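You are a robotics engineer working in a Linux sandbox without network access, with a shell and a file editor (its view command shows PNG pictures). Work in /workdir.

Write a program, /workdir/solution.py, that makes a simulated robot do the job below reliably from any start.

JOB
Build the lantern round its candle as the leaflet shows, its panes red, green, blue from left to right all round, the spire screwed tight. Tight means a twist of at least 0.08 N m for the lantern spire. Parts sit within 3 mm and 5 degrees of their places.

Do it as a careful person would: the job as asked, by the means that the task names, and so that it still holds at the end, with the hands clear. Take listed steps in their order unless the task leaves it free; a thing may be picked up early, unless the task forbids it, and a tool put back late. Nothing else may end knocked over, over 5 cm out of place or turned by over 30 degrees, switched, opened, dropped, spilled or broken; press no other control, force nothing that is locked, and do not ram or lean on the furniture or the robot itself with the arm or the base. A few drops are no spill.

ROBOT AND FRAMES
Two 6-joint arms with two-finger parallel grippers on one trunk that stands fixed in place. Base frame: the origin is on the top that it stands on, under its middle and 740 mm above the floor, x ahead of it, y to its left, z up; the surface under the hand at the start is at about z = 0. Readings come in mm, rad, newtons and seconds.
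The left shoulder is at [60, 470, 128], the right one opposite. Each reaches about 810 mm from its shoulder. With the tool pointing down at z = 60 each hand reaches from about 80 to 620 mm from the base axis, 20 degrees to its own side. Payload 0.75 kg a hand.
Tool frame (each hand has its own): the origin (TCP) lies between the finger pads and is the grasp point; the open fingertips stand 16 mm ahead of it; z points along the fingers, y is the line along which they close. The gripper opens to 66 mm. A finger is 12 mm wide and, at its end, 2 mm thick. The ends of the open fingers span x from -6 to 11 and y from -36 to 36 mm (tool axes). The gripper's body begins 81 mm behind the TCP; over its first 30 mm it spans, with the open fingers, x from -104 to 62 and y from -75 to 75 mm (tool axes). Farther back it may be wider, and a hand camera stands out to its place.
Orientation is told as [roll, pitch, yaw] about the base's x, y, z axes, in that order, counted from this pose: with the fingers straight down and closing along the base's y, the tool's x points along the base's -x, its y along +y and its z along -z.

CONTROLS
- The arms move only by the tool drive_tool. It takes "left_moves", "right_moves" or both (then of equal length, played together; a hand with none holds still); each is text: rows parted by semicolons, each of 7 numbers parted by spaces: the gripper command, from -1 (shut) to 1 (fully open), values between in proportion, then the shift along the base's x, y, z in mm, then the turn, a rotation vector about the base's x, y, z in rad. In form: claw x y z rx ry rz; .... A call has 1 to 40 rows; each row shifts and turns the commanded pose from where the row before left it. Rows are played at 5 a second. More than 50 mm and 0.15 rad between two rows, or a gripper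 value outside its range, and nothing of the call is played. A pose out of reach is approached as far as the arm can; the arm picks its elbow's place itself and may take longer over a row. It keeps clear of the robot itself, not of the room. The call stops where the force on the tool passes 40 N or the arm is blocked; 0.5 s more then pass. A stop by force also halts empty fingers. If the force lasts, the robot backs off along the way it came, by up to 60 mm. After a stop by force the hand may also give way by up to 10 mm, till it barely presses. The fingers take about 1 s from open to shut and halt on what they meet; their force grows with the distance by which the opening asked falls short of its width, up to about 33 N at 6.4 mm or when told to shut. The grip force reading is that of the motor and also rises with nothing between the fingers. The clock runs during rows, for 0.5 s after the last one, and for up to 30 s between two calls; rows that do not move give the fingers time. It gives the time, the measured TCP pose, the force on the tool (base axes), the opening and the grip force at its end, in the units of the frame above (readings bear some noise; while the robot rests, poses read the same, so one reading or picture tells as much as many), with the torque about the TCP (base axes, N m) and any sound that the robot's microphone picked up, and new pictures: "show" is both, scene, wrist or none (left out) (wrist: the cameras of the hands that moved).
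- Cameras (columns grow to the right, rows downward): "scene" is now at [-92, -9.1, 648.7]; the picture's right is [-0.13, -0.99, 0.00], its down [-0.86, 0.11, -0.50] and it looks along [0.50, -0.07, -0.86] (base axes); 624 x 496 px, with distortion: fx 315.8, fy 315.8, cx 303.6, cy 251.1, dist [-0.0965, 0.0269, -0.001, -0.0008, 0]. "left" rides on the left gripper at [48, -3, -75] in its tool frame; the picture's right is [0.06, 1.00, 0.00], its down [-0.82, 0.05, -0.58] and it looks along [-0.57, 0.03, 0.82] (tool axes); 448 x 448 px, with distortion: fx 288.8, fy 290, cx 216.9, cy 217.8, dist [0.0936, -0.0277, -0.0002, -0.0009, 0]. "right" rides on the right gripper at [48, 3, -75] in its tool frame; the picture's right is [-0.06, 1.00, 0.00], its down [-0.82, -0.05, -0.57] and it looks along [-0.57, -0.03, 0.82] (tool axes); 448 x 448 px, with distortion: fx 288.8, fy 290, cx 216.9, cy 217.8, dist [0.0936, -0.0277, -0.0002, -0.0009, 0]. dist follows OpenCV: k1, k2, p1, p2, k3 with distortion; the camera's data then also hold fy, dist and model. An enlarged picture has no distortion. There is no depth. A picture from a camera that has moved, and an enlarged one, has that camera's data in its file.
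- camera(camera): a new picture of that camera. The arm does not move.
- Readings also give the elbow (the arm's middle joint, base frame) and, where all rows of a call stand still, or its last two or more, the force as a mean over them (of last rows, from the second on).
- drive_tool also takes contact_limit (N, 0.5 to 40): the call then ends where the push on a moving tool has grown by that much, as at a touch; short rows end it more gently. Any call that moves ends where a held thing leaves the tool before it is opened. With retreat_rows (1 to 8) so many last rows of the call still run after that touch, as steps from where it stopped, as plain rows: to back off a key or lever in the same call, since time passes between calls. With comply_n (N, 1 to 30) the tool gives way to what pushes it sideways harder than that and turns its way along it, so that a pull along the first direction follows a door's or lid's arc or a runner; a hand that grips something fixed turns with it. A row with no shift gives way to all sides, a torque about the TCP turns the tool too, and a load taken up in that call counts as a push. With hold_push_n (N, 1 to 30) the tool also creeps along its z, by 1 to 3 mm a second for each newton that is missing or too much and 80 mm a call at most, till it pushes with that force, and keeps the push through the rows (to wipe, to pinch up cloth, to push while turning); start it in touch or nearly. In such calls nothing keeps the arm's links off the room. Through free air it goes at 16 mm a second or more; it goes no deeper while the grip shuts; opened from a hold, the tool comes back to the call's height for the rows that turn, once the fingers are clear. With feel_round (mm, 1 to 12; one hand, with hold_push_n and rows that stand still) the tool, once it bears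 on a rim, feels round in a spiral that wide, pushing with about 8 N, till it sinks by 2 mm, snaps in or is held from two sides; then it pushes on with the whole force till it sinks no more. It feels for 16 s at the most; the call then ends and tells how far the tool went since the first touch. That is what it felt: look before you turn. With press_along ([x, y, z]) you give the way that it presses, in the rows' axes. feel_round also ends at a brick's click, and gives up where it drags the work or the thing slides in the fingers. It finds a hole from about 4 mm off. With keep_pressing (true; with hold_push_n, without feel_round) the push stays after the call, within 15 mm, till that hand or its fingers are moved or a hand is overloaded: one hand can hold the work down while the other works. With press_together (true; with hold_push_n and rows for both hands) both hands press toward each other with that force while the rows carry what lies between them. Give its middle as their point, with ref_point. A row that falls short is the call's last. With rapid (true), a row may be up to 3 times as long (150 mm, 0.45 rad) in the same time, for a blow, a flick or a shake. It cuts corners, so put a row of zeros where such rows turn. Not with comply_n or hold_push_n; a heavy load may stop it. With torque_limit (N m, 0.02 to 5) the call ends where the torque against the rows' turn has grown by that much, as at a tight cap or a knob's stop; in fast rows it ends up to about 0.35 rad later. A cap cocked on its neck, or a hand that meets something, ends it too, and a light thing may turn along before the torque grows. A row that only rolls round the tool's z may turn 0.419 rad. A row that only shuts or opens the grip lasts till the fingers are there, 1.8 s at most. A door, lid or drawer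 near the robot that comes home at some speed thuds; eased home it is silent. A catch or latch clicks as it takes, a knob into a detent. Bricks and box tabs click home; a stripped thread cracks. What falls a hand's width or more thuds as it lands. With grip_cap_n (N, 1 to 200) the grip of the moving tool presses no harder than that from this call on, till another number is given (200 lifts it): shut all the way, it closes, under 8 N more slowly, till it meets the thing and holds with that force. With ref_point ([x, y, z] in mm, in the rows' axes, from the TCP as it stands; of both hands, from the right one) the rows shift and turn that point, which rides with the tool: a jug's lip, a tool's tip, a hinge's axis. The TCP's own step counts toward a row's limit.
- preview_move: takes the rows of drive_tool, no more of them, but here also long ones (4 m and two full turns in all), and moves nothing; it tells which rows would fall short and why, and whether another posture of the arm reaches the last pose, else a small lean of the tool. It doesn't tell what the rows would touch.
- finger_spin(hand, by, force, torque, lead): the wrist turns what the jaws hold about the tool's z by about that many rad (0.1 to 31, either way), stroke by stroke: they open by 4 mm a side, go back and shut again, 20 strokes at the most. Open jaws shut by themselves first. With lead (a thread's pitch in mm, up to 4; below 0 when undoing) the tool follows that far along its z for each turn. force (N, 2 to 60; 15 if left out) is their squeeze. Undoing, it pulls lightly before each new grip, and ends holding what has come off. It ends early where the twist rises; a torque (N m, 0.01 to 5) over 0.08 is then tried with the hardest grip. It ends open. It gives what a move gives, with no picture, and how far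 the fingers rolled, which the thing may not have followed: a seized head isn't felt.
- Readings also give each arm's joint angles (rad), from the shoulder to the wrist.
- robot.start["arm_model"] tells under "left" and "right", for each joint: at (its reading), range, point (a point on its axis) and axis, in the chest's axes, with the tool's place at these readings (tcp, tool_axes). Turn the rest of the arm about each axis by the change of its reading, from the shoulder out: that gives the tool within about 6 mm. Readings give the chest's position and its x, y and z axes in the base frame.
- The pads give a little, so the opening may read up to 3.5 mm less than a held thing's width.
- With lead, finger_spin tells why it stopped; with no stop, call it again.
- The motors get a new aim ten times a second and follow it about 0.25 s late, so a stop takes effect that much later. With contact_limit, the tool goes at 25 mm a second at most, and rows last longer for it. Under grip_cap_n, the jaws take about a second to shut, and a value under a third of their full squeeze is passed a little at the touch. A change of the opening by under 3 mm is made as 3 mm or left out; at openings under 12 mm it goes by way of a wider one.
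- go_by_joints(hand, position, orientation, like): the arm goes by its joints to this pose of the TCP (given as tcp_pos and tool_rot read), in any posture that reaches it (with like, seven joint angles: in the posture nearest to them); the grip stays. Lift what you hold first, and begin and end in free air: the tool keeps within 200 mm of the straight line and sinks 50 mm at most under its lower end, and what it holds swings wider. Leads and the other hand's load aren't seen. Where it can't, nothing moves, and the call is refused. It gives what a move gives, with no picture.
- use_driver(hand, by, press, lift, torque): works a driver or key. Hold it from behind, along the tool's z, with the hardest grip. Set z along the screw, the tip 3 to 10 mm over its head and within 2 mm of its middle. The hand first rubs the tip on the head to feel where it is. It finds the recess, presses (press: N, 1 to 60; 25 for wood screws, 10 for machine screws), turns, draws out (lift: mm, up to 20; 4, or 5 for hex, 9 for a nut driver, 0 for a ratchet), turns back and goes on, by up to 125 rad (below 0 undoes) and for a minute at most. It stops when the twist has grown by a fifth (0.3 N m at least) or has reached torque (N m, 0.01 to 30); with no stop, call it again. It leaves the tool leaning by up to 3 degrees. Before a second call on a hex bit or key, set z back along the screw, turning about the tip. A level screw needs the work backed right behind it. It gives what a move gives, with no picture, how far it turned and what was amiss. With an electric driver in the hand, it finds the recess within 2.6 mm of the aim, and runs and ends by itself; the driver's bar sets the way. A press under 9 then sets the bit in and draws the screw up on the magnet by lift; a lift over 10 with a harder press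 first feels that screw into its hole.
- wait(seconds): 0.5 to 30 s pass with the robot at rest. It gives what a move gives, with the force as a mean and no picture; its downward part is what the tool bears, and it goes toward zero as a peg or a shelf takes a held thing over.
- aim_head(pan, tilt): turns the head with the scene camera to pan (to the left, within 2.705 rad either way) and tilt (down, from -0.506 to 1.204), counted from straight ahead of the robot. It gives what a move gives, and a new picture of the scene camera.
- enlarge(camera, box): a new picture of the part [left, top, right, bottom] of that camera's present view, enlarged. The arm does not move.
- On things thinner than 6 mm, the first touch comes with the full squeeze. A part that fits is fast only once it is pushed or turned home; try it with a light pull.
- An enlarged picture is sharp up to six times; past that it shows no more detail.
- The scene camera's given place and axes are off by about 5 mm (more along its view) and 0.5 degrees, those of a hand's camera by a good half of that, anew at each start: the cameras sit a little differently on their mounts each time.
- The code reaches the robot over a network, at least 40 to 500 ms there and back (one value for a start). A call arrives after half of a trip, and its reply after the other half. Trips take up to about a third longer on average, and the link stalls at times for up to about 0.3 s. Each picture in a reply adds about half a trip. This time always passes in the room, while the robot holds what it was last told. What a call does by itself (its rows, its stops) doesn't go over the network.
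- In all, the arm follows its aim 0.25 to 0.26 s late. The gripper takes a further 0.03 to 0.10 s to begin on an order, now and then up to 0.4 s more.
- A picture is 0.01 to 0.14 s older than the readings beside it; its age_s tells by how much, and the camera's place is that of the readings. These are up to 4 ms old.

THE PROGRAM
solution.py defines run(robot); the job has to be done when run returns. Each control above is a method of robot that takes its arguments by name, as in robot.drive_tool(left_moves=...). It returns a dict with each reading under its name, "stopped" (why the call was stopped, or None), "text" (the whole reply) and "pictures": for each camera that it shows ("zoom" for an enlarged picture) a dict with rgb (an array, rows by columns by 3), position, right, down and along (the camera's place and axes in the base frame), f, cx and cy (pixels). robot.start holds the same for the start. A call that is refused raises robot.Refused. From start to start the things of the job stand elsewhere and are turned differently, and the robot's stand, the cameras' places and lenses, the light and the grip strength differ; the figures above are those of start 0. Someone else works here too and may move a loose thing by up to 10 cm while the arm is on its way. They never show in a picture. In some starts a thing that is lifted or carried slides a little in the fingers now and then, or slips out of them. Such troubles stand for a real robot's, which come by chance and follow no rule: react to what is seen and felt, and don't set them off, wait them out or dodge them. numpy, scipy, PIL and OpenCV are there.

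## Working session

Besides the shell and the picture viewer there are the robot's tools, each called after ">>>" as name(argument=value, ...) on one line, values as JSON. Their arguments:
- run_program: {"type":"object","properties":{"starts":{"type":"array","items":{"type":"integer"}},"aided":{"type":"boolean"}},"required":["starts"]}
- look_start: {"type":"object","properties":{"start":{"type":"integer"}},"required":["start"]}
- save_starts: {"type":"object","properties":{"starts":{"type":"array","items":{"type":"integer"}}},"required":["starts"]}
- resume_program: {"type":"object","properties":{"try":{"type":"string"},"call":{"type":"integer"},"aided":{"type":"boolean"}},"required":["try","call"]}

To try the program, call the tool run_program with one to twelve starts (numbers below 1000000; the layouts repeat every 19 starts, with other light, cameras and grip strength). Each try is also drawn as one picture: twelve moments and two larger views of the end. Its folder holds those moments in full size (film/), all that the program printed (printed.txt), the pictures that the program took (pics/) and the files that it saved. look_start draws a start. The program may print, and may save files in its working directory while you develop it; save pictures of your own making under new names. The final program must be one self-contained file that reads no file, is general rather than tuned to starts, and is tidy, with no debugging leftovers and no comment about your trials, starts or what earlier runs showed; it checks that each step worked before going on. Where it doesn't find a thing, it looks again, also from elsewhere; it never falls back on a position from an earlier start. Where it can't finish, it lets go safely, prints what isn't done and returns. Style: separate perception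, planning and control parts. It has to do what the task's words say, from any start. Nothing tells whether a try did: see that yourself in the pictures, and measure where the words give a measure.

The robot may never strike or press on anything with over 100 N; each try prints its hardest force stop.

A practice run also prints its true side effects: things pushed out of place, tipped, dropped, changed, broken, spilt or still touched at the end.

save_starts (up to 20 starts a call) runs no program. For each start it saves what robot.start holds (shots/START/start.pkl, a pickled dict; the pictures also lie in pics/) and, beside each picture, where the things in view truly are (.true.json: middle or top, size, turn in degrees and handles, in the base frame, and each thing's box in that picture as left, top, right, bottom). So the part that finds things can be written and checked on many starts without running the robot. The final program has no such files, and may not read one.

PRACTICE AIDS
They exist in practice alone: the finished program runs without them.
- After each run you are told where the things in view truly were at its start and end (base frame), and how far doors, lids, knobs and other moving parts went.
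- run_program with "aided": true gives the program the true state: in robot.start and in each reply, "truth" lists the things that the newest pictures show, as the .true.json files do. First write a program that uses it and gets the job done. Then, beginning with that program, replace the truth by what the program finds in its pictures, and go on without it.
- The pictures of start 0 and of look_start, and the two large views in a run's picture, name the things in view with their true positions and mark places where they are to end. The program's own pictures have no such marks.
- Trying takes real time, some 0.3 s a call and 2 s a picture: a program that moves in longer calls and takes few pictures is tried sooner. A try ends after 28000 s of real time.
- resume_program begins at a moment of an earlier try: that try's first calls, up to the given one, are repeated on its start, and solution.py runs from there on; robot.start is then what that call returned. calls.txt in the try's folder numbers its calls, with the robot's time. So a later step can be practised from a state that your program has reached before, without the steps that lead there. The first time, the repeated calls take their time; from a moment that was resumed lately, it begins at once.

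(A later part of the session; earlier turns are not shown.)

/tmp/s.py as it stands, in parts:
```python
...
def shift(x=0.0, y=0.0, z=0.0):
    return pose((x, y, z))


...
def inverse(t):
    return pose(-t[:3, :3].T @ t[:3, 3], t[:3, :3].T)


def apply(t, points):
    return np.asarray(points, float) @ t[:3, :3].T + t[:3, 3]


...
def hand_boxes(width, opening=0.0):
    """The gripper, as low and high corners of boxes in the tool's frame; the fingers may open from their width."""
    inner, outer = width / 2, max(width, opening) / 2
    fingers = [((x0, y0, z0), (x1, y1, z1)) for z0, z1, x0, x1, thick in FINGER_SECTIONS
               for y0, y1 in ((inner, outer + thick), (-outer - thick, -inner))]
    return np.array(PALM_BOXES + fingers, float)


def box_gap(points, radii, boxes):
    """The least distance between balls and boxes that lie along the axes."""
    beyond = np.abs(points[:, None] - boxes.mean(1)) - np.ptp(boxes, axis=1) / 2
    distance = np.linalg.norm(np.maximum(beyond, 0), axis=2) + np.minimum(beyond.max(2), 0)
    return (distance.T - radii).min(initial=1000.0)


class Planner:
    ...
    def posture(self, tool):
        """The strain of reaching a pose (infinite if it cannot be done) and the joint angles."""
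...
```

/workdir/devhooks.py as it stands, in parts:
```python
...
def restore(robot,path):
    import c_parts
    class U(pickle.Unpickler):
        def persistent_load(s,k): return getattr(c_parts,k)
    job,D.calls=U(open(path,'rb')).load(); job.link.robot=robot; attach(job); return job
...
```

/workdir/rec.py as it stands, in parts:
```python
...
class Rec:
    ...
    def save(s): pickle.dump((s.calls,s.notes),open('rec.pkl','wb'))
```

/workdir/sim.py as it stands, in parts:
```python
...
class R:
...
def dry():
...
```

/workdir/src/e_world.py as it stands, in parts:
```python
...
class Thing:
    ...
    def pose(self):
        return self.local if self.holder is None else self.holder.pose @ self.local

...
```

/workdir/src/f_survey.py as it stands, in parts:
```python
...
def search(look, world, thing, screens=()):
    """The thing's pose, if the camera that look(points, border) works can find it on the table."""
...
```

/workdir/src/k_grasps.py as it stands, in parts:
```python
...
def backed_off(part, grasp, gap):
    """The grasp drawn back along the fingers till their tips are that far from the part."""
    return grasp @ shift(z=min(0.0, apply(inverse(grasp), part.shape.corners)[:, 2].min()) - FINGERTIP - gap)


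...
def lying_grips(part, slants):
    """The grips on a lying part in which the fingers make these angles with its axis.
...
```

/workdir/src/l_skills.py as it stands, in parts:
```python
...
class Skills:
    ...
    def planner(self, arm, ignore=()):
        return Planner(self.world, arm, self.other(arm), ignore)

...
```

>>> run_program(starts=[57,58,59,60,61,62,63,64])

```text
start 57: the program ran to its end; ended at 771 s after 411 calls; force stops 0; side effects: none; picture: runs/040_start57/film.png
truly, at the start (base frame, mm): lantern foot middle [207.0, 67.0, 17.0], turned -107.0 degrees; candle stub middle [135.0, -138.0, 30.0], turned -128.0 degrees; lantern post middle [204.0, 327.0, 66.0], turned 15.0 degrees; lantern post middle [219.0, 269.0, 66.0], turned 15.0 degrees; lantern post middle [234.0, 211.0, 66.0], turned 15.0 degrees; lantern post middle [262.0, 343.0, 66.0], turned 15.0 degrees; lantern post middle [277.0, 285.0, 66.0], turned 15.0 degrees; lantern post middle [292.0, 227.0, 66.0], turned 15.0 degrees; red pane middle [219.0, -301.0, 57.0], turned -124.0 degrees; green pane middle [231.0, -408.0, 57.0], turned -124.0 degrees; blue pane middle [264.0, -233.0, 57.0], turned -124.0 degrees; red pane middle [322.0, -271.0, 57.0], turned -124.0 degrees; green pane middle [173.0, -369.0, 57.0], turned -124.0 degrees; blue pane middle [277.0, -340.0, 57.0], turned -124.0 degrees; lantern roof middle [499.0, -228.0, 40.0], turned 82.0 degrees; lantern spire middle [79.0, 208.0, 14.0], turned -166.0 degrees
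truly, at the end (base frame, mm): lantern foot middle [166.0, -13.0, 17.0], turned -116.0 degrees; lantern post middle [113.0, 14.0, 73.0], turned -87.0 degrees; lantern post middle [117.0, -46.0, 73.0], turned -147.0 degrees; lantern post middle [170.0, -73.0, 73.0], turned 33.0 degrees; lantern post middle [162.0, 47.0, 73.0], turned -27.0 degrees; lantern post middle [216.0, 20.0, 73.0], turned 33.0 degrees; lantern post middle [220.0, -39.0, 73.0], turned -27.0 degrees; blue pane middle [195.0, -56.0, 80.0], turned -147.0 degrees; red pane middle [115.0, -16.0, 80.0], turned -86.0 degrees; green pane middle [143.0, -59.0, 80.0], turned -27.0 degrees; blue pane middle [138.0, 31.0, 80.0], turned -147.0 degrees; lantern roof middle [167.0, -12.0, 160.0], turned 62.0 degrees; lantern spire middle [167.0, -12.0, 212.0], turned -177.0 degrees; pane block middle [247.0, -320.0, 14.0], turned -124.0 degrees; post block middle [248.0, 277.0, 13.0], turned -75.0 degrees; leaflet middle [505.0, 167.0, 133.0], turned -84.0 degrees
The lantern is built.

start 58: the program ran to its end; ended at 121 s after 55 calls; force stops 0; side effects: none; picture: runs/040_start58/film.png
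truly, at the start (base frame, mm): lantern foot middle [226.0, -33.0, 17.0], turned -172.0 degrees; candle stub middle [368.0, 191.0, 30.0], turned -87.0 degrees; lantern post middle [225.0, 326.0, 66.0], turned -5.0 degrees; lantern post middle [219.0, 266.0, 66.0], turned -5.0 degrees; lantern post middle [214.0, 206.0, 66.0], turned -5.0 degrees; lantern post middle [284.0, 321.0, 66.0], turned -5.0 degrees; lantern post middle [279.0, 261.0, 66.0], turned -5.0 degrees; lantern post middle [274.0, 201.0, 66.0], turned -5.0 degrees; red pane middle [179.0, -326.0, 57.0], turned -77.0 degrees; green pane middle [266.0, -390.0, 57.0], turned -77.0 degrees; blue pane middle [161.0, -246.0, 57.0], turned -77.0 degrees; red pane middle [230.0, -230.0, 57.0], turned -77.0 degrees; green pane middle [197.0, -406.0, 57.0], turned -77.0 degrees; blue pane middle [248.0, -310.0, 57.0], turned -77.0 degrees; lantern roof middle [469.0, -254.0, 40.0], turned -32.0 degrees; lantern spire middle [90.0, 40.0, 14.0], turned 2.0 degrees
truly, at the end (base frame, mm): lantern foot middle [226.0, -33.0, 17.0], turned -172.0 degrees; candle stub middle [368.0, 191.0, 30.0], turned -87.0 degrees; lantern post middle [225.0, 326.0, 66.0], turned -5.0 degrees; lantern post middle [219.0, 266.0, 66.0], turned -5.0 degrees; lantern post middle [214.0, 206.0, 66.0], turned -5.0 degrees; lantern post middle [284.0, 321.0, 66.0], turned -5.0 degrees; lantern post middle [279.0, 261.0, 66.0], turned -5.0 degrees; lantern post middle [274.0, 201.0, 66.0], turned -5.0 degrees; red pane middle [179.0, -326.0, 57.0], turned -77.0 degrees; green pane middle [266.0, -390.0, 57.0], turned -77.0 degrees; blue pane middle [161.0, -246.0, 57.0], turned -77.0 degrees; red pane middle [230.0, -230.0,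 57.0], turned -77.0 degrees; green pane middle [197.0, -406.0, 57.0], turned -77.0 degrees; blue pane middle [248.0, -310.0, 57.0], turned -77.0 degrees; lantern roof middle [469.0, -254.0, 40.0], turned -32.0 degrees; lantern spire middle [90.0, 40.0, 14.0], turned 2.0 degrees
Trouble: the left arm has no grasp for the spire.
Trouble: the left arm has no grasp for the spire.
Trouble: the left arm has no grasp for the spire.
Trouble: the left arm has no grasp for the spire.
Trouble: the left arm has no grasp for the spire.
Trouble: the left arm has no grasp for the spire.
Trouble: the left arm has no grasp for the spire.
Not done: bring the foot within reach of both hands; set the candle in its cup; set post 1 in its socket; set post 2 in its socket; set post 3 in its socket; set post 4 in its socket; set post 5 in its socket; set post 6 in its socket; slide in pane 1 (red); slide in pane 2 (green); slide in pane 3 (blue); slide in pane 4 (red); slide in pane 5 (green); slide in pane 6 (blue); put the roof on; screw the spire tight; centre the roof

start 59: the program ran to its end; ended at 785 s after 407 calls; force stops 0; side effects: none; picture: runs/040_start59/film.png
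truly, at the start (base frame, mm): lantern foot middle [211.0, 90.0, 17.0], turned 52.0 degrees; candle stub middle [457.0, 276.0, 30.0], turned 98.0 degrees; lantern post middle [339.0, 412.0, 66.0], turned -16.0 degrees; lantern post middle [323.0, 354.0, 66.0], turned -16.0 degrees; lantern post middle [307.0, 296.0, 66.0], turned -16.0 degrees; lantern post middle [397.0, 396.0, 66.0], turned -16.0 degrees; lantern post middle [381.0, 338.0, 66.0], turned -16.0 degrees; lantern post middle [365.0, 280.0, 66.0], turned -16.0 degrees; red pane middle [182.0, -171.0, 57.0], turned -112.0 degrees; green pane middle [216.0, -274.0, 57.0], turned -112.0 degrees; blue pane middle [213.0, -96.0, 57.0], turned -112.0 degrees; red pane middle [278.0, -122.0, 57.0], turned -112.0 degrees; green pane middle [151.0, -247.0, 57.0], turned -112.0 degrees; blue pane middle [247.0, -198.0, 57.0], turned -112.0 degrees; lantern roof middle [505.0, -113.0, 40.0], turned 20.0 degrees; lantern spire middle [195.0, 354.0, 14.0], turned -179.0 degrees
truly, at the end (base frame, mm): lantern foot middle [157.0, 49.0, 17.0], turned 43.0 degrees; candle stub middle [157.0, 49.0, 46.0], turned 142.0 degrees; lantern post middle [174.0, 107.0, 73.0], turned -47.0 degrees; lantern post middle [216.0, 63.0, 73.0], turned 13.0 degrees; lantern post middle [198.0, 6.0, 73.0], turned -47.0 degrees; lantern post middle [116.0, 93.0, 73.0], turned -107.0 degrees; lantern post middle [99.0, 36.0, 73.0], turned -47.0 degrees; lantern post middle [140.0, -8.0, 73.0], turned -107.0 degrees; red pane middle [195.0, 85.0, 80.0], turned 133.0 degrees; green pane middle [146.0, 100.0, 80.0], turned 13.0 degrees; red pane middle [119.0, 14.0, 80.0], turned -47.0 degrees; blue pane middle [108.0, 65.0, 80.0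], turned -107.0 degrees; lantern roof middle [158.0, 50.0, 160.0], turned 42.0 degrees; lantern spire middle [159.0, 50.0, 212.0], turned 133.0 degrees; post block middle [352.0, 346.0, 13.0], turned -106.0 degrees; pane block middle [213.0, -184.0, 14.0], turned -112.0 degrees
The lantern is built.

start 60: the program ran to its end; ended at 780 s after 419 calls; force stops 0; side effects: none; picture: runs/040_start60/film.png
truly, at the start (base frame, mm): lantern foot middle [221.0, 96.0, 17.0], turned -167.0 degrees; candle stub middle [207.0, 435.0, 30.0], turned -115.0 degrees; lantern post middle [305.0, 379.0, 66.0], turned 19.0 degrees; lantern post middle [325.0, 323.0, 66.0], turned 19.0 degrees; lantern post middle [344.0, 266.0, 66.0], turned 19.0 degrees; lantern post middle [362.0, 399.0, 66.0], turned 19.0 degrees; lantern post middle [381.0, 342.0, 66.0], turned 19.0 degrees; lantern post middle [401.0, 285.0, 66.0], turned 19.0 degrees; red pane middle [180.0, -262.0, 57.0], turned -92.0 degrees; green pane middle [247.0, -346.0, 57.0], turned -92.0 degrees; blue pane middle [183.0, -180.0, 57.0], turned -92.0 degrees; red pane middle [253.0, -182.0, 57.0], turned -92.0 degrees; green pane middle [177.0, -344.0, 57.0], turned -92.0 degrees; blue pane middle [250.0, -264.0, 57.0], turned -92.0 degrees; lantern roof middle [397.0, -127.0, 40.0], turned 174.0 degrees; lantern spire middle [49.0, 143.0, 14.0], turned -161.0 degrees
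truly, at the end (base frame, mm): lantern foot middle [165.0, -16.0, 17.0], turned -176.0 degrees; candle stub middle [165.0, -16.0, 46.0], turned -141.0 degrees; lantern post middle [112.0, 11.0, 73.0], turned -87.0 degrees; lantern post middle [219.0, -42.0, 73.0], turned -27.0 degrees; lantern post middle [169.0, -75.0, 73.0], turned -87.0 degrees; lantern post middle [161.0, 44.0, 73.0], turned -27.0 degrees; lantern post middle [215.0, 17.0, 73.0], turned 33.0 degrees; lantern post middle [116.0, -49.0, 73.0], turned -146.0 degrees; blue pane middle [194.0, -59.0, 80.0], turned -147.0 degrees; red pane middle [114.0, -19.0, 80.0], turned -86.0 degrees; green pane middle [142.0, -62.0, 80.0], turned -26.0 degrees; blue pane middle [137.0, 27.0, 80.0], turned -147.0 degrees; lantern roof middle [166.0, -15.0, 160.0], turned 121.0 degrees; lantern spire middle [166.0, -15.0, 212.0], turned 153.0 degrees; post block middle [353.0, 332.0, 13.0], turned -71.0 degrees; pane block middle [216.0, -263.0, 14.0], turned -93.0 degrees
Trouble: the spire is not where it was.
The lantern is built.

start 61: the program ran to its end; ended at 742 s after 406 calls; force stops 0; side effects: none; picture: runs/040_start61/film.png
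truly, at the start (base frame, mm): lantern foot middle [254.0, 27.0, 17.0], turned 120.0 degrees; candle stub middle [360.0, -170.0, 30.0], turned 95.0 degrees; lantern post middle [353.0, 317.0, 66.0], turned 4.0 degrees; lantern post middle [357.0, 258.0, 66.0], turned 4.0 degrees; lantern post middle [361.0, 198.0, 66.0], turned 4.0 degrees; lantern post middle [412.0, 322.0, 66.0], turned 4.0 degrees; lantern post middle [417.0, 262.0, 66.0], turned 4.0 degrees; lantern post middle [421.0, 202.0, 66.0], turned 4.0 degrees; red pane middle [240.0, -334.0, 57.0], turned -98.0 degrees; green pane middle [297.0, -425.0, 57.0], turned -98.0 degrees; blue pane middle [251.0, -253.0, 57.0], turned -98.0 degrees; red pane middle [320.0, -262.0, 57.0], turned -98.0 degrees; green pane middle [228.0, -415.0, 57.0], turned -98.0 degrees; blue pane middle [309.0, -344.0, 57.0], turned -98.0 degrees; lantern roof middle [560.0, -301.0, 40.0], turned 70.0 degrees; lantern spire middle [126.0, 197.0, 14.0], turned -169.0 degrees
truly, at the end (base frame, mm): lantern foot middle [185.0, -18.0, 17.0], turned 121.0 degrees; lantern post middle [132.0, 12.0, 73.0], turned -89.0 degrees; lantern post middle [133.0, -48.0, 73.0], turned -29.0 degrees; lantern post middle [185.0, -77.0, 73.0], turned 31.0 degrees; lantern post middle [184.0, 43.0, 73.0], turned -30.0 degrees; lantern post middle [237.0, -47.0, 73.0], turned -29.0 degrees; blue pane middle [211.0, -62.0, 80.0], turned -149.0 degrees; red pane middle [133.0, -18.0, 80.0], turned 90.0 degrees; green pane middle [159.0, -62.0, 80.0], turned -29.0 degrees; blue pane middle [158.0, 27.0, 80.0], turned -149.0 degrees; lantern roof middle [184.0, -17.0, 160.0], turned 122.0 degrees; lantern spire middle [184.0, -17.0, 212.0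], turned 148.0 degrees; pane block middle [273.0, -339.0, 14.0], turned -98.0 degrees; post block middle [387.0, 260.0, 13.0], turned -86.0 degrees
The lantern is built.

start 62: the program ran to its end; ended at 791 s after 408 calls; force stops 0; side effects: none; picture: runs/040_start62/film.png
truly, at the start (base frame, mm): lantern foot middle [272.0, 50.0, 17.0], turned 9.0 degrees; candle stub middle [402.0, -4.0, 30.0], turned -45.0 degrees; lantern post middle [296.0, 358.0, 66.0], turned 6.0 degrees; lantern post middle [303.0, 299.0, 66.0], turned 6.0 degrees; lantern post middle [309.0, 239.0, 66.0], turned 6.0 degrees; lantern post middle [356.0, 365.0, 66.0], turned 6.0 degrees; lantern post middle [362.0, 305.0, 66.0], turned 6.0 degrees; lantern post middle [369.0, 246.0, 66.0], turned 6.0 degrees; red pane middle [146.0, -227.0, 57.0], turned -61.0 degrees; green pane middle [247.0, -266.0, 57.0], turned -61.0 degrees; blue pane middle [107.0, -156.0, 57.0], turned -61.0 degrees; red pane middle [168.0, -122.0, 57.0], turned -61.0 degrees; green pane middle [185.0, -299.0, 57.0], turned -61.0 degrees; blue pane middle [207.0, -194.0, 57.0], turned -61.0 degrees; lantern roof middle [479.0, -217.0, 40.0], turned 101.0 degrees; lantern spire middle [138.0, 255.0, 14.0], turned -140.0 degrees
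truly, at the end (base frame, mm): lantern foot middle [266.0, -28.0, 17.0], turned -1.0 degrees; candle stub middle [266.0, -28.0, 46.0], turned -76.0 degrees; lantern post middle [215.0, 4.0, 73.0], turned -92.0 degrees; lantern post middle [213.0, -56.0, 73.0], turned -32.0 degrees; lantern post middle [264.0, -88.0, 73.0], turned 28.0 degrees; lantern post middle [268.0, 32.0, 73.0], turned -32.0 degrees; lantern post middle [319.0, 1.0, 73.0], turned 28.0 degrees; lantern post middle [317.0, -59.0, 73.0], turned -152.0 degrees; green pane middle [238.0, -72.0, 80.0], turned -32.0 degrees; blue pane middle [290.0, -74.0, 80.0], turned 28.0 degrees; red pane middle [214.0, -26.0, 80.0], turned -92.0 degrees; blue pane middle [242.0, 18.0, 80.0], turned -152.0 degrees; lantern roof middle [266.0, -28.0, 160.0], turned 118.0 degrees; lantern spire middle [266.0, -28.0, 212.0], turned 57.0 degrees; post block middle [332.0, 302.0, 13.0], turned -84.0 degrees; pane block middle [177.0, -210.0, 14.0], turned -61.0 degrees
The lantern is built.

start 63: the program ran to its end; ended at 911 s after 434 calls; force stops 0; side effects: none; picture: runs/040_start63/film.png
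truly, at the start (base frame, mm): lantern foot middle [207.0, -76.0, 17.0], turned 126.0 degrees; candle stub middle [352.0, 80.0, 30.0], turned 99.0 degrees; lantern post middle [373.0, 332.0, 66.0], turned -2.0 degrees; lantern post middle [371.0, 272.0, 66.0], turned -2.0 degrees; lantern post middle [368.0, 212.0, 66.0], turned -2.0 degrees; lantern post middle [433.0, 329.0, 66.0], turned -2.0 degrees; lantern post middle [431.0, 269.0, 66.0], turned -2.0 degrees; lantern post middle [428.0, 210.0, 66.0], turned -2.0 degrees; red pane middle [204.0, -390.0, 57.0], turned -59.0 degrees; green pane middle [306.0, -424.0, 57.0], turned -59.0 degrees; blue pane middle [161.0, -320.0, 57.0], turned -59.0 degrees; red pane middle [221.0, -284.0, 57.0], turned -59.0 degrees; green pane middle [246.0, -460.0, 57.0], turned -59.0 degrees; blue pane middle [264.0, -354.0, 57.0], turned -59.0 degrees; lantern roof middle [505.0, -290.0, 40.0], turned 87.0 degrees; lantern spire middle [273.0, 218.0, 14.0], turned -57.0 degrees
truly, at the end (base frame, mm): lantern foot middle [193.0, -26.0, 17.0], turned 125.0 degrees; candle stub middle [193.0, -26.0, 46.0], turned 73.0 degrees; lantern post middle [138.0, 0.0, 73.0], turned -86.0 degrees; lantern post middle [143.0, -60.0, 73.0], turned -25.0 degrees; lantern post middle [198.0, -85.0, 73.0], turned -85.0 degrees; lantern post middle [188.0, 34.0, 73.0], turned -26.0 degrees; lantern post middle [242.0, 8.0, 73.0], turned 35.0 degrees; lantern post middle [247.0, -51.0, 73.0], turned -145.0 degrees; green pane middle [171.0, -73.0, 80.0], turned -25.0 degrees; blue pane middle [222.0, -68.0, 80.0], turned 35.0 degrees; red pane middle [141.0, -30.0, 80.0], turned 95.0 degrees; blue pane middle [163.0, 17.0, 80.0],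 turned -146.0 degrees; lantern roof middle [193.0, -25.0, 160.0], turned 65.0 degrees; lantern spire middle [193.0, -25.0, 212.0], turned 156.0 degrees; pane block middle [232.0, -373.0, 14.0], turned -60.0 degrees; post block middle [401.0, 271.0, 13.0], turned -92.0 degrees
Trouble: the foot is not where it was.
The lantern is built.

start 64: the program ran to its end; ended at 774 s after 424 calls; force stops 0; side effects: none; picture: runs/040_start64/film.png
truly, at the start (base frame, mm): lantern foot middle [296.0, -1.0, 17.0], turned -69.0 degrees; candle stub middle [201.0, 381.0, 30.0], turned -44.0 degrees; lantern post middle [369.0, 388.0, 66.0], turned -3.0 degrees; lantern post middle [366.0, 328.0, 66.0], turned -3.0 degrees; lantern post middle [362.0, 268.0, 66.0], turned -3.0 degrees; lantern post middle [429.0, 384.0, 66.0], turned -3.0 degrees; lantern post middle [426.0, 324.0, 66.0], turned -3.0 degrees; lantern post middle [422.0, 264.0, 66.0], turned -3.0 degrees; red pane middle [196.0, -252.0, 57.0], turned -107.0 degrees; green pane middle [239.0, -351.0, 57.0], turned -107.0 degrees; blue pane middle [220.0, -174.0, 57.0], turned -107.0 degrees; red pane middle [287.0, -194.0, 57.0], turned -107.0 degrees; green pane middle [172.0, -331.0, 57.0], turned -107.0 degrees; blue pane middle [263.0, -273.0, 57.0], turned -107.0 degrees; lantern roof middle [531.0, -223.0, 40.0], turned -114.0 degrees; lantern spire middle [298.0, 151.0, 14.0], turned -109.0 degrees
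truly, at the end (base frame, mm): lantern foot middle [187.0, -29.0, 17.0], turned -80.0 degrees; lantern post middle [246.0, -19.0, 73.0], turned 10.0 degrees; lantern post middle [225.0, -75.0, 73.0], turned 70.0 degrees; lantern post middle [148.0, 17.0, 73.0], turned -111.0 degrees; lantern post middle [128.0, -40.0, 73.0], turned -50.0 degrees; lantern post middle [166.0, -86.0, 73.0], turned 10.0 degrees; red pane middle [147.0, -62.0, 80.0], turned -50.0 degrees; green pane middle [196.0, -80.0, 80.0], turned -170.0 degrees; blue pane middle [138.0, -11.0, 80.0], turned 70.0 degrees; lantern roof middle [186.0, -28.0, 160.0], turned -80.0 degrees; lantern spire middle [186.0, -29.0, 212.0], turned 161.0 degrees; post block middle [396.0, 326.0, 13.0], turned -93.0 degrees; pane block middle [228.0, -262.0, 14.0], turned -107.0 degrees; leaflet middle [586.0, 241.0, 133.0], turned -92.0 degrees
The lantern is built.
```

```bash
cd /workdir; python lg.py 40 | grep -v ': p$' | grep -v 'find the parts:$' | cut -c1-330; grep -h colour runs/040*/log.txt | awk '{print $4,$5,$6,$7,$8}' | sort | uniq -c | sort -k2 | awk '{printf "%s %s %s %s %s; ", $2,$3,$4,$5,$6}' | cut -c1-1500
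```

```text
##### 040_start57
43s c19 bring the foot within reach of both hands: cal0.52
94s c42 set the candle in its cup: cal0.57 p
332s c185 pane 1 (red): p p
372s c205 pane 2 (green): p p
408s c223 pane 3 (blue): p p
441s c241 pane 4 (red): p p
474s c259 pane 5 (green): p p
504s c276 pane 6 (blue): p p
562s c309 screw the spire tight: p (lifted 3.90 followed True) s3.56 s3.29 s2.62 s2.22 s1.69 s1.30 (finger_spin 4.00 2 None) (finger_spin 0.51 2 None)
760s c405 centre the roof: (roof error [ 0.34  1.58  0.54 -0.56  0.08 -1.6 ])
##### 040_start58
57s c27 bring the foot within reach of both hands: cal0.53 <<c41 TROUBLE the left arm has no grasp for the spire>>
96s c43 bring the foot within reach of both hands: <<c43 TROUBLE the left arm has no grasp for the spire>>
99s c45 bring the foot within reach of both hands: <<c45 TROUBLE the left arm has no grasp for the spire>>
103s c47 bring the foot within reach of both hands: <<c47 TROUBLE the left arm has no grasp for the spire>>
106s c49 bring the foot within reach of both hands: <<c49 TROUBLE the left arm has no grasp for the spire>>
110s c51 bring the foot within reach of both hands: <<c51 TROUBLE the left arm has no grasp for the spire>>
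114s c53 bring the foot within reach of both hands: <<c53 TROUBLE the left arm has no grasp for the spire>>
##### 040_start59
50s c23 bring the foot within reach of both hands: cal0.70
268s c138 set post 5: #40:held post 0.90[0, 0, -32, 0, 0, 4] p
297s c155 set post 6: #45:held post 0.95[1, -2, -28, -1, 0, -7] p
328s c172 pane 1 (red): cal1.16 #49:pane rack 0.72[-9, -2, 0, 1, 1, -1] p p
405s c207 pane 2 (green): p p #58:pane 0.59
442s c226 pane 3 (blue): p p
474s c243 pane 4 (red): p p
507s c260 pane 5 (green): p p
539s c277 pane 6 (blue): p p
570s c294 put the roof on: #79:roof 0.94[-6, -10, 3, 0, 0, -1] p
598s c310 screw the spire tight: p (lifted 3.70 followed True) s3.65 s3.22 s2.69 s2.18 s1.59 s1.26 (finger_spin 4.00 2 None) (finger_spin 0.44 2 None)
773s c401 centre the roof: #109:foot 0.91[9, 7, -2, 1, 1, 1] #110:roof 0.90[-8, -2, 1, -1, 0, -1] (roof error [ 0.96  1.32  0.05 -0.72 -0.16 -0.93])
##### 040_start60
42s c19 bring the foot within reach of both hands: cal1.32
305s c169 pane 1 (red): cal0.79 #45:pane rack 0.68[15, -2, 1, -1, -1, 1] p p
378s c203 pane 2 (green): p p
412s c221 pane 3 (blue): p p
444s c239 pane 4 (red): #60:pane rack 0.64 p p
475s c256 pane 5 (green): p p
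506s c274 pane 6 (blue): p p
539s c293 put the roof on: #75:roof 0.95[11, 4, 3, 0, 0, 1] p
566s c309 screw the spire tight: #82:spire 0.00[-4, 24, 0, 0, 0, 0] <<c329 TROUBLE the spire is not where it was>> #83:search spire 0 0.88 [0.7
632s c335 screw the spire tight: #84:spire 0.81[10, 3, 2, 0, 0, 0] p (lifted 3.48 followed True) s3.64 s3.20 s2.73 s2.20 s1.87 s1.38 s0.98 (finger_spin 1.48 3 None)
769s c413 centre the roof: (roof error [ 0.07 -1.71  0.64  1.16  0.23 -2.7 ])
##### 040_start61
44s c19 bring the foot within reach of both hands: cal0.63
95s c42 set the candle in its cup: cal0.50 #10:candle 0.95[-2, -12, -1, 0, 0, 0] p
163s c79 set post 1: #16:post 0.98[2, -10, 1, 0, 0, 0] p
331s c183 pane 1 (red): #46:pane rack 0.65[2, -12, -2, 0, 0, -1] p p
368s c203 pane 2 (green): p p
403s c222 pane 3 (blue): p p
434s c239 pane 4 (red): p p
470s c256 pane 5 (green): p p
501s c273 pane 6 (blue): p p
529s c290 put the roof on: #76:roof 0.90[-2, -13, -1, 0, 0, -1] p
559s c306 screw the spire tight: p (lifted 3.51 followed True) s3.67 s3.22 s2.64 s2.15 s1.90 s1.52 s0.82 (finger_spin 1.89 3 None)
731s c400 centre the roof: (roof error [-0.5  -0.65  0.23  0.36  0.16  0.72])
##### 040_start62
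43s c19 bring the foot within reach of both hands: cal1.10
125s c60 set post 1: #15:post 1.00[-8, -5, -1, 0, 0, 1] p
154s c77 set post 2: #21:held post 0.95[-1, 1, -21, 0, 0, 0] p
309s c164 pane 1 (red): cal1.14 #45:pane rack 0.77[-11, -11, -1, -1, 1, 0] p p
384s c198 pane 2 (green): p p
417s c215 pane 3 (blue): p p
454s c234 pane 4 (red): p p
488s c252 pane 5 (green): p p
520s c270 pane 6 (blue): p p
554s c287 put the roof on: #75:roof 0.89[-11, -15, -1, 0, 0, 0] p
586s c306 screw the spire tight: #80:spire 0.93[-9, -8, 0, -1, 1, 1] p (lifted 2.87 followed True) s3.54 s3.08 s2.75 s2.21 s1.73 s1.30 (finger_spin 4.00 2 None) (finger_spin 0.12 2 None)
779s c402 centre the roof: (roof error [-0.2   0.34  0.26 -0.52  0.07 -0.12])
##### 040_start63
50s c19 bring the foot within reach of both hands: cal0.98 #8:foot 0.08[18, 14, -1, 0, 0, 12] <<c36 TROUBLE the foot is not where it was>> #9:search foot 0 0.97 [0.87
106s c42 bring the foot within reach of both hands:
127s c51 set the candle in its cup: cal0.96 p
404s c196 pane 1 (red): p p
448s c216 pane 2 (green): p p
487s c233 pane 3 (blue): p p
522s c250 pane 4 (red): p p
559s c267 pane 5 (green): p p
596s c284 pane 6 (blue): p p
630s c301 put the roof on: #77:roof 0.85[-3, -9, -2, 0, 0, 0] p
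663s c318 screw the spire tight: p (lifted 4.01 followed True) s3.55 s3.00 s2.56 s2.12 s1.47 s1.23 (finger_spin 4.00 2 None) (finger_spin 0.68 2 None)
899s c428 centre the roof: (roof error [-0.24  0.94  0.73 -0.34  0.01  0.41])
##### 040_start64
46s c21 bring the foot within reach of both hands: cal0.62
98s c44 set the candle in its cup: cal0.99 #12:candle 0.93[-15, 1, -1, 0, 0, 0] p
171s c81 set post 1: #18:post 1.00[-12, 3, -1, 0, -1, 1] #20:held post 0.82[2, -3, -23, -1, 0, 4] p
200s c101 set post 2: #25:held post 0.91[1, -2, -31, -1, 0, 0] p
256s c135 set post 4: #35:held post 0.92[4, 0, -24, 0, -2, 2] p
346s c188 pane 1 (red): p p
386s c210 pane 2 (green): #55:held pane 0.95[-1, 0, -7, 0, 0, 0] p
418s c227 pane 3 (blue): p p
454s c244 pane 4 (red): p p
485s c261 pane 5 (green): p p
514s c278 pane 6 (blue): p p
571s c312 screw the spire tight: #83:spire 0.94[-8, 5, 0, 0, 0, 2] p (lifted 3.01 followed True) s3.65 s3.23 s2.63 s2.30 s1.78 s1.33 (finger_spin 4.00 2 None) (finger_spin 0.59 2 None)
743s c404 centre the roof: (roof error [-1.17 -2.53  0.26  1.65 -0.61 -3.64]) p (roof error [-0.27  0.77 -0.35  0.03  0.05 -0.03])
blue [0. 0. 0.28] ; blue [0. 0. 0.29] ; blue [0. 0. 0.44] ; blue [0. 0. 0.61] ; blue [0. 0. 0.65] ; blue [0. 0. 0.66] ; blue [0. 0. 0.67] ; blue [0. 0. 0.69] ; blue [0. 0. 0.6] ; blue [0. 0. 0.75] ; blue [0. 0. 0.78] ; blue [0. 0. 0.82] ; blue [0. 0. 0.86] ; blue [0. 0. 0.89] ; blue [0. 0. 0.92] ; blue [0. 0. 0.93] ; blue [0. 0. 0.95] ; blue [0. 0. 0.96] ; blue [0. 0. 0.9] ; blue [0.01 0. 0.69] ; blue [0.02 0. 0.48] ; blue [0.02 0. 0.77] ; blue [0.03 0. 0.49] ; blue [0.03 0. 0.53] ; blue [0.03 0. 0.55] ; green [0. 0.3 0. ]; green [0. 0.31 0. ]; green [0. 0.38 0. ]; green [0. 0.4 0. ]; green [0. 0.45 0. ]; green [0. 0.51 0. ]; green [0. 0.54 0. ]; green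 [0. 0.55 0. ]; green [0. 0.56 0. ]; green [0. 0.57 0. ]; green [0. 0.6 0. ]; green [0. 0.62 0. ]; green [0. 0.65 0. ]; green [0. 0.77 0. ]; green [0. 0.83 0. ]; green [0. 0.86 0. ]; green [0. 0.91 0. ]; green [0. 0.92 0. ]; green [0. 0.93 0. ]; green [0. 0.94 0. ]; green [0. 0.95 0. ]; green [0. 0.97 0. ]; green [0. 0.98 0. ]; red [0.29 0. 0. ]; red [0.34 0. 0. ]; red [0.35 0. 0. ]; red [0.41 0. 0. ]; red [0.43 0. 0. ]; red [0.49 0. 0. ]; red [0.5 0. 0. ]; red [0.52 0. 0. ]; red [0.54 0. 0. ]; red [0.55 0. 0. ]; red [0.57 0. 0. ]; red [0.58 0. 0. ]; red [0.59 0. 0. ]; red [0.62 0. 0. ]; red [0.63 0. 0. ]; red [0.64 0. 0. ]; red [0.65 0. 0. ]; red [0.69 0. 0. ]; red [0.72 0. 0. ]; red [0.77 0. 0. ]; red [0.78 0. 0. ]; red [0.83 0. 0. ]; red [0.9 0. 0. ]; red [0.93 0. 0. ]; 
```

```bash
cd /workdir; cat > sl.py <<'E'
import glob,re,sys
for d in sorted(glob.glob('/workdir/runs/0[3-9]*')):
    if int(d[14:17])<int(sys.argv[1]): continue
    try: L=open(d+'/log.txt').read().split('\n')
    except: continue
    out=[];n=0
    for l in L:
        if 'width' in l and 'at ' not in l: n+=1
        m=re.search(r'held (\w+) sup ([\d.]+) n \d+ \[(.*)\]',l)
        if m:
            v=[float(x) for x in m[3].split()]
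            if max(map(abs,v[:3]))>3.5 and float(m[2])>.6: out.append(m[1][:4]+str([round(a) for a in v]).replace(' ',''))
        if 'left the tool' in l: out.append('OUT')
    if out: print(d[14:],n,*out)
E
python sl.py 30
```

```text
031_start22 5 cand[-2,4,0,6,2,4] cand[-3,4,1,6,4,-11]
031_start24 17 cand[1,4,4,0,-1,1] spir[-2,2,5,0,1,-11]
032_start22 17 pane[0,0,4,0,0,0] pane[0,0,-6,-1,0,0] pane[2,-1,-7,0,0,0]
033_start27 18 OUT
033_start32 15 pane[2,-5,1,-1,0,-1] pane[-2,4,-1,2,0,1] pane[3,-6,0,-3,-1,-1] pane[-3,5,1,2,1,0] pane[-1,0,-6,0,-3,0]
034_start27 4 OUT
038_start37 17 pane[0,1,-8,-1,-1,0]
038_start49 8 OUT OUT
038_start50 19 pane[7,-8,4,-2,-2,0] pane[-10,-2,4,0,2,0]
039_start47 3 pane[1,4,-3,0,0,0]
040_start57 17 pane[0,-1,-5,-1,0,0]
040_start59 17 post[0,0,-32,0,0,4] post[1,-2,-28,-1,0,-7] pane[0,0,-5,0,0,0]
040_start61 17 pane[1,1,-4,0,1,0]
040_start62 17 post[-1,1,-21,0,0,0] roof[-2,0,-4,0,1,-1]
040_start64 18 post[2,-3,-23,-1,0,4] post[1,-2,-31,-1,0,0] post[4,0,-24,0,-2,2] pane[-1,0,-7,0,0,0]
```

```bash
cd /workdir; python - <<'E'
from PIL import Image
import glob
a=Image.open(sorted(glob.glob('runs/040_start58/film/*'))[-3]); print(sorted(glob.glob('runs/040_start58/film/*'))[-3],a.size); a.save('view/a.png')
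E
grep -v CHECK runs/040_start58/log.txt | sed -n 14,40p | cut -c1-160
```

```text
runs/040_start58/film/09_98s.png (640, 400)
  30.4 c17 found post rack [239.82 260.03  13.  ] 0.00 
  36.8 c19 [8] search roof 0 0.93 [0.84 0.44 0.35 0.59 0.04] sup 0.93 n 681 
  36.8 c19 found roof [ 455.   -259.08   40.  ] 0.00 
  41.0 c21 [9] search spire 0 0.29 [0.6  0.61 0.68 0.42 0.74] sup 0.29 n 101 
  41.0 c22 [10] search spire 1 0.52 [0.6  0.61 0.68 0.42 0.74] sup 0.52 n 146 
  41.0 c23 [11] search spire 2 0.22 [0.6  0.61 0.68 0.42 0.74] sup 0.22 n 62 
  50.4 c25 [12] search spire 0 0.92 [0.73 0.53 0.65 0.49 0.62] sup 0.92 n 257 
  50.4 c25 found spire [83.35 31.66 13.96] 90.51 
  57.2 c27 [13] search candle 0 0.77 [0.76 0.52 0.52 0.66 0.61] sup 0.98 n 225 
  57.2 c27 found candle [359.27 186.37  30.  ] 0.00 
  57.2 c27 == bring the foot within reach of both hands
  57.2 c27 site [185. -25.   0.] foot [214.19 -36.33  16.5 ]
  67.7 c31   fingers 1.00 [-0.19 -1.54  1.77]
  67.7 c32   calibration [0.89]
  73.1 c35   calibration [0.88 0.89]
  80.9 c38   calibration [0.88 0.89 0.89]
  90.7 c41   calibration [0.89 0.89 0.89 0.96]
  90.7 c41 calibrated left [13.81 -1.18  2.7  -2.12  8.48 33.31] misfit 0.53
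  90.7 c41 lay out [120.5  228.19  14.  ]
  90.7 c41 TROUBLE the left arm has no grasp for the spire
  90.7 c41   from take < lay_out < stand < prepare_site
  95.5 c43 == bring the foot within reach of both hands
  95.5 c43 site [185. -25.   0.] foot [216.61 -34.76  16.5 ]
  95.5 c43 lay out [120.5  228.19  14.  ]
  95.5 c43 TROUBLE the left arm has no grasp for the spire
  95.5 c43   from take < lay_out < stand < prepare_site
  99.1 c45 == bring the foot within reach of both hands
```

```bash
cd /workdir; cat > t34.py <<'E'
from sim import *
dry()
r=R(); r.start={}
job=restore(r,'/workdir/runs/040_start58/ck/0.pkl'); W=job.world; part=W.spire; arm=job.arms[0]
P=job.planner(arm,[part]); print(part.middle,part.pose[:3,2])
for (c,g),s in zip(lying_grips(part,(45,60,75,90,105,120,135)),np.repeat((45,60,75,90,105,120,135),2)):
    out=[]
    for T in (part.pose@backed_off(part,g,STANDOFF),part.pose@g,shift(z=CARRY)@part.pose@g):
        st,q=P.posture(T); out+=[st,P.gap(q,hand_boxes(28,44)) if st<np.inf else -99]
    print(s,np.array(out),box_gap(apply(inverse(g),part.shape.skin),0,hand_boxes(44)).round(1))
E
python t34.py
```

```text
[83.35 31.66 13.96] [-1.   -0.03 -0.01]
45 [  0.27 -17.81   0.31 -35.35   0.3  -36.47] 8.0
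45 [  0.27 -22.62   0.31 -35.3    0.3  -37.13] 8.0
60 [  0.14 -32.46   0.17 -23.16   0.15 -21.65] 8.0
60 [  0.14 -29.23   0.17 -20.76   0.15 -14.82] 8.0
75 [  0.04 -20.4    0.05 -19.39   0.04 -22.04] 8.0
75 [ 0.04  4.16  0.05 -3.96  0.04  4.77] 8.0
90 [  0.    -4.09   0.   -16.09   0.    -9.38] 8.0
90 [ 0.   27.29  0.   -1.86  0.   22.56] 8.0
105 [ 0.03 35.06  0.04  0.44  0.04 23.76] 8.0
105 [ 0.03 42.84  0.04 16.12  0.04 23.63] 8.0
120 [ 0.12 33.66  0.14 12.75  0.13 22.85] 8.0
120 [ 0.12 32.24  0.14  7.36  0.13 22.74] 8.0
135 [ 0.24 19.47  0.27 -1.1   0.26 23.  ] 8.0
135 [  0.24  18.12   0.27 -12.07   0.26   4.3 ] 8.0
```

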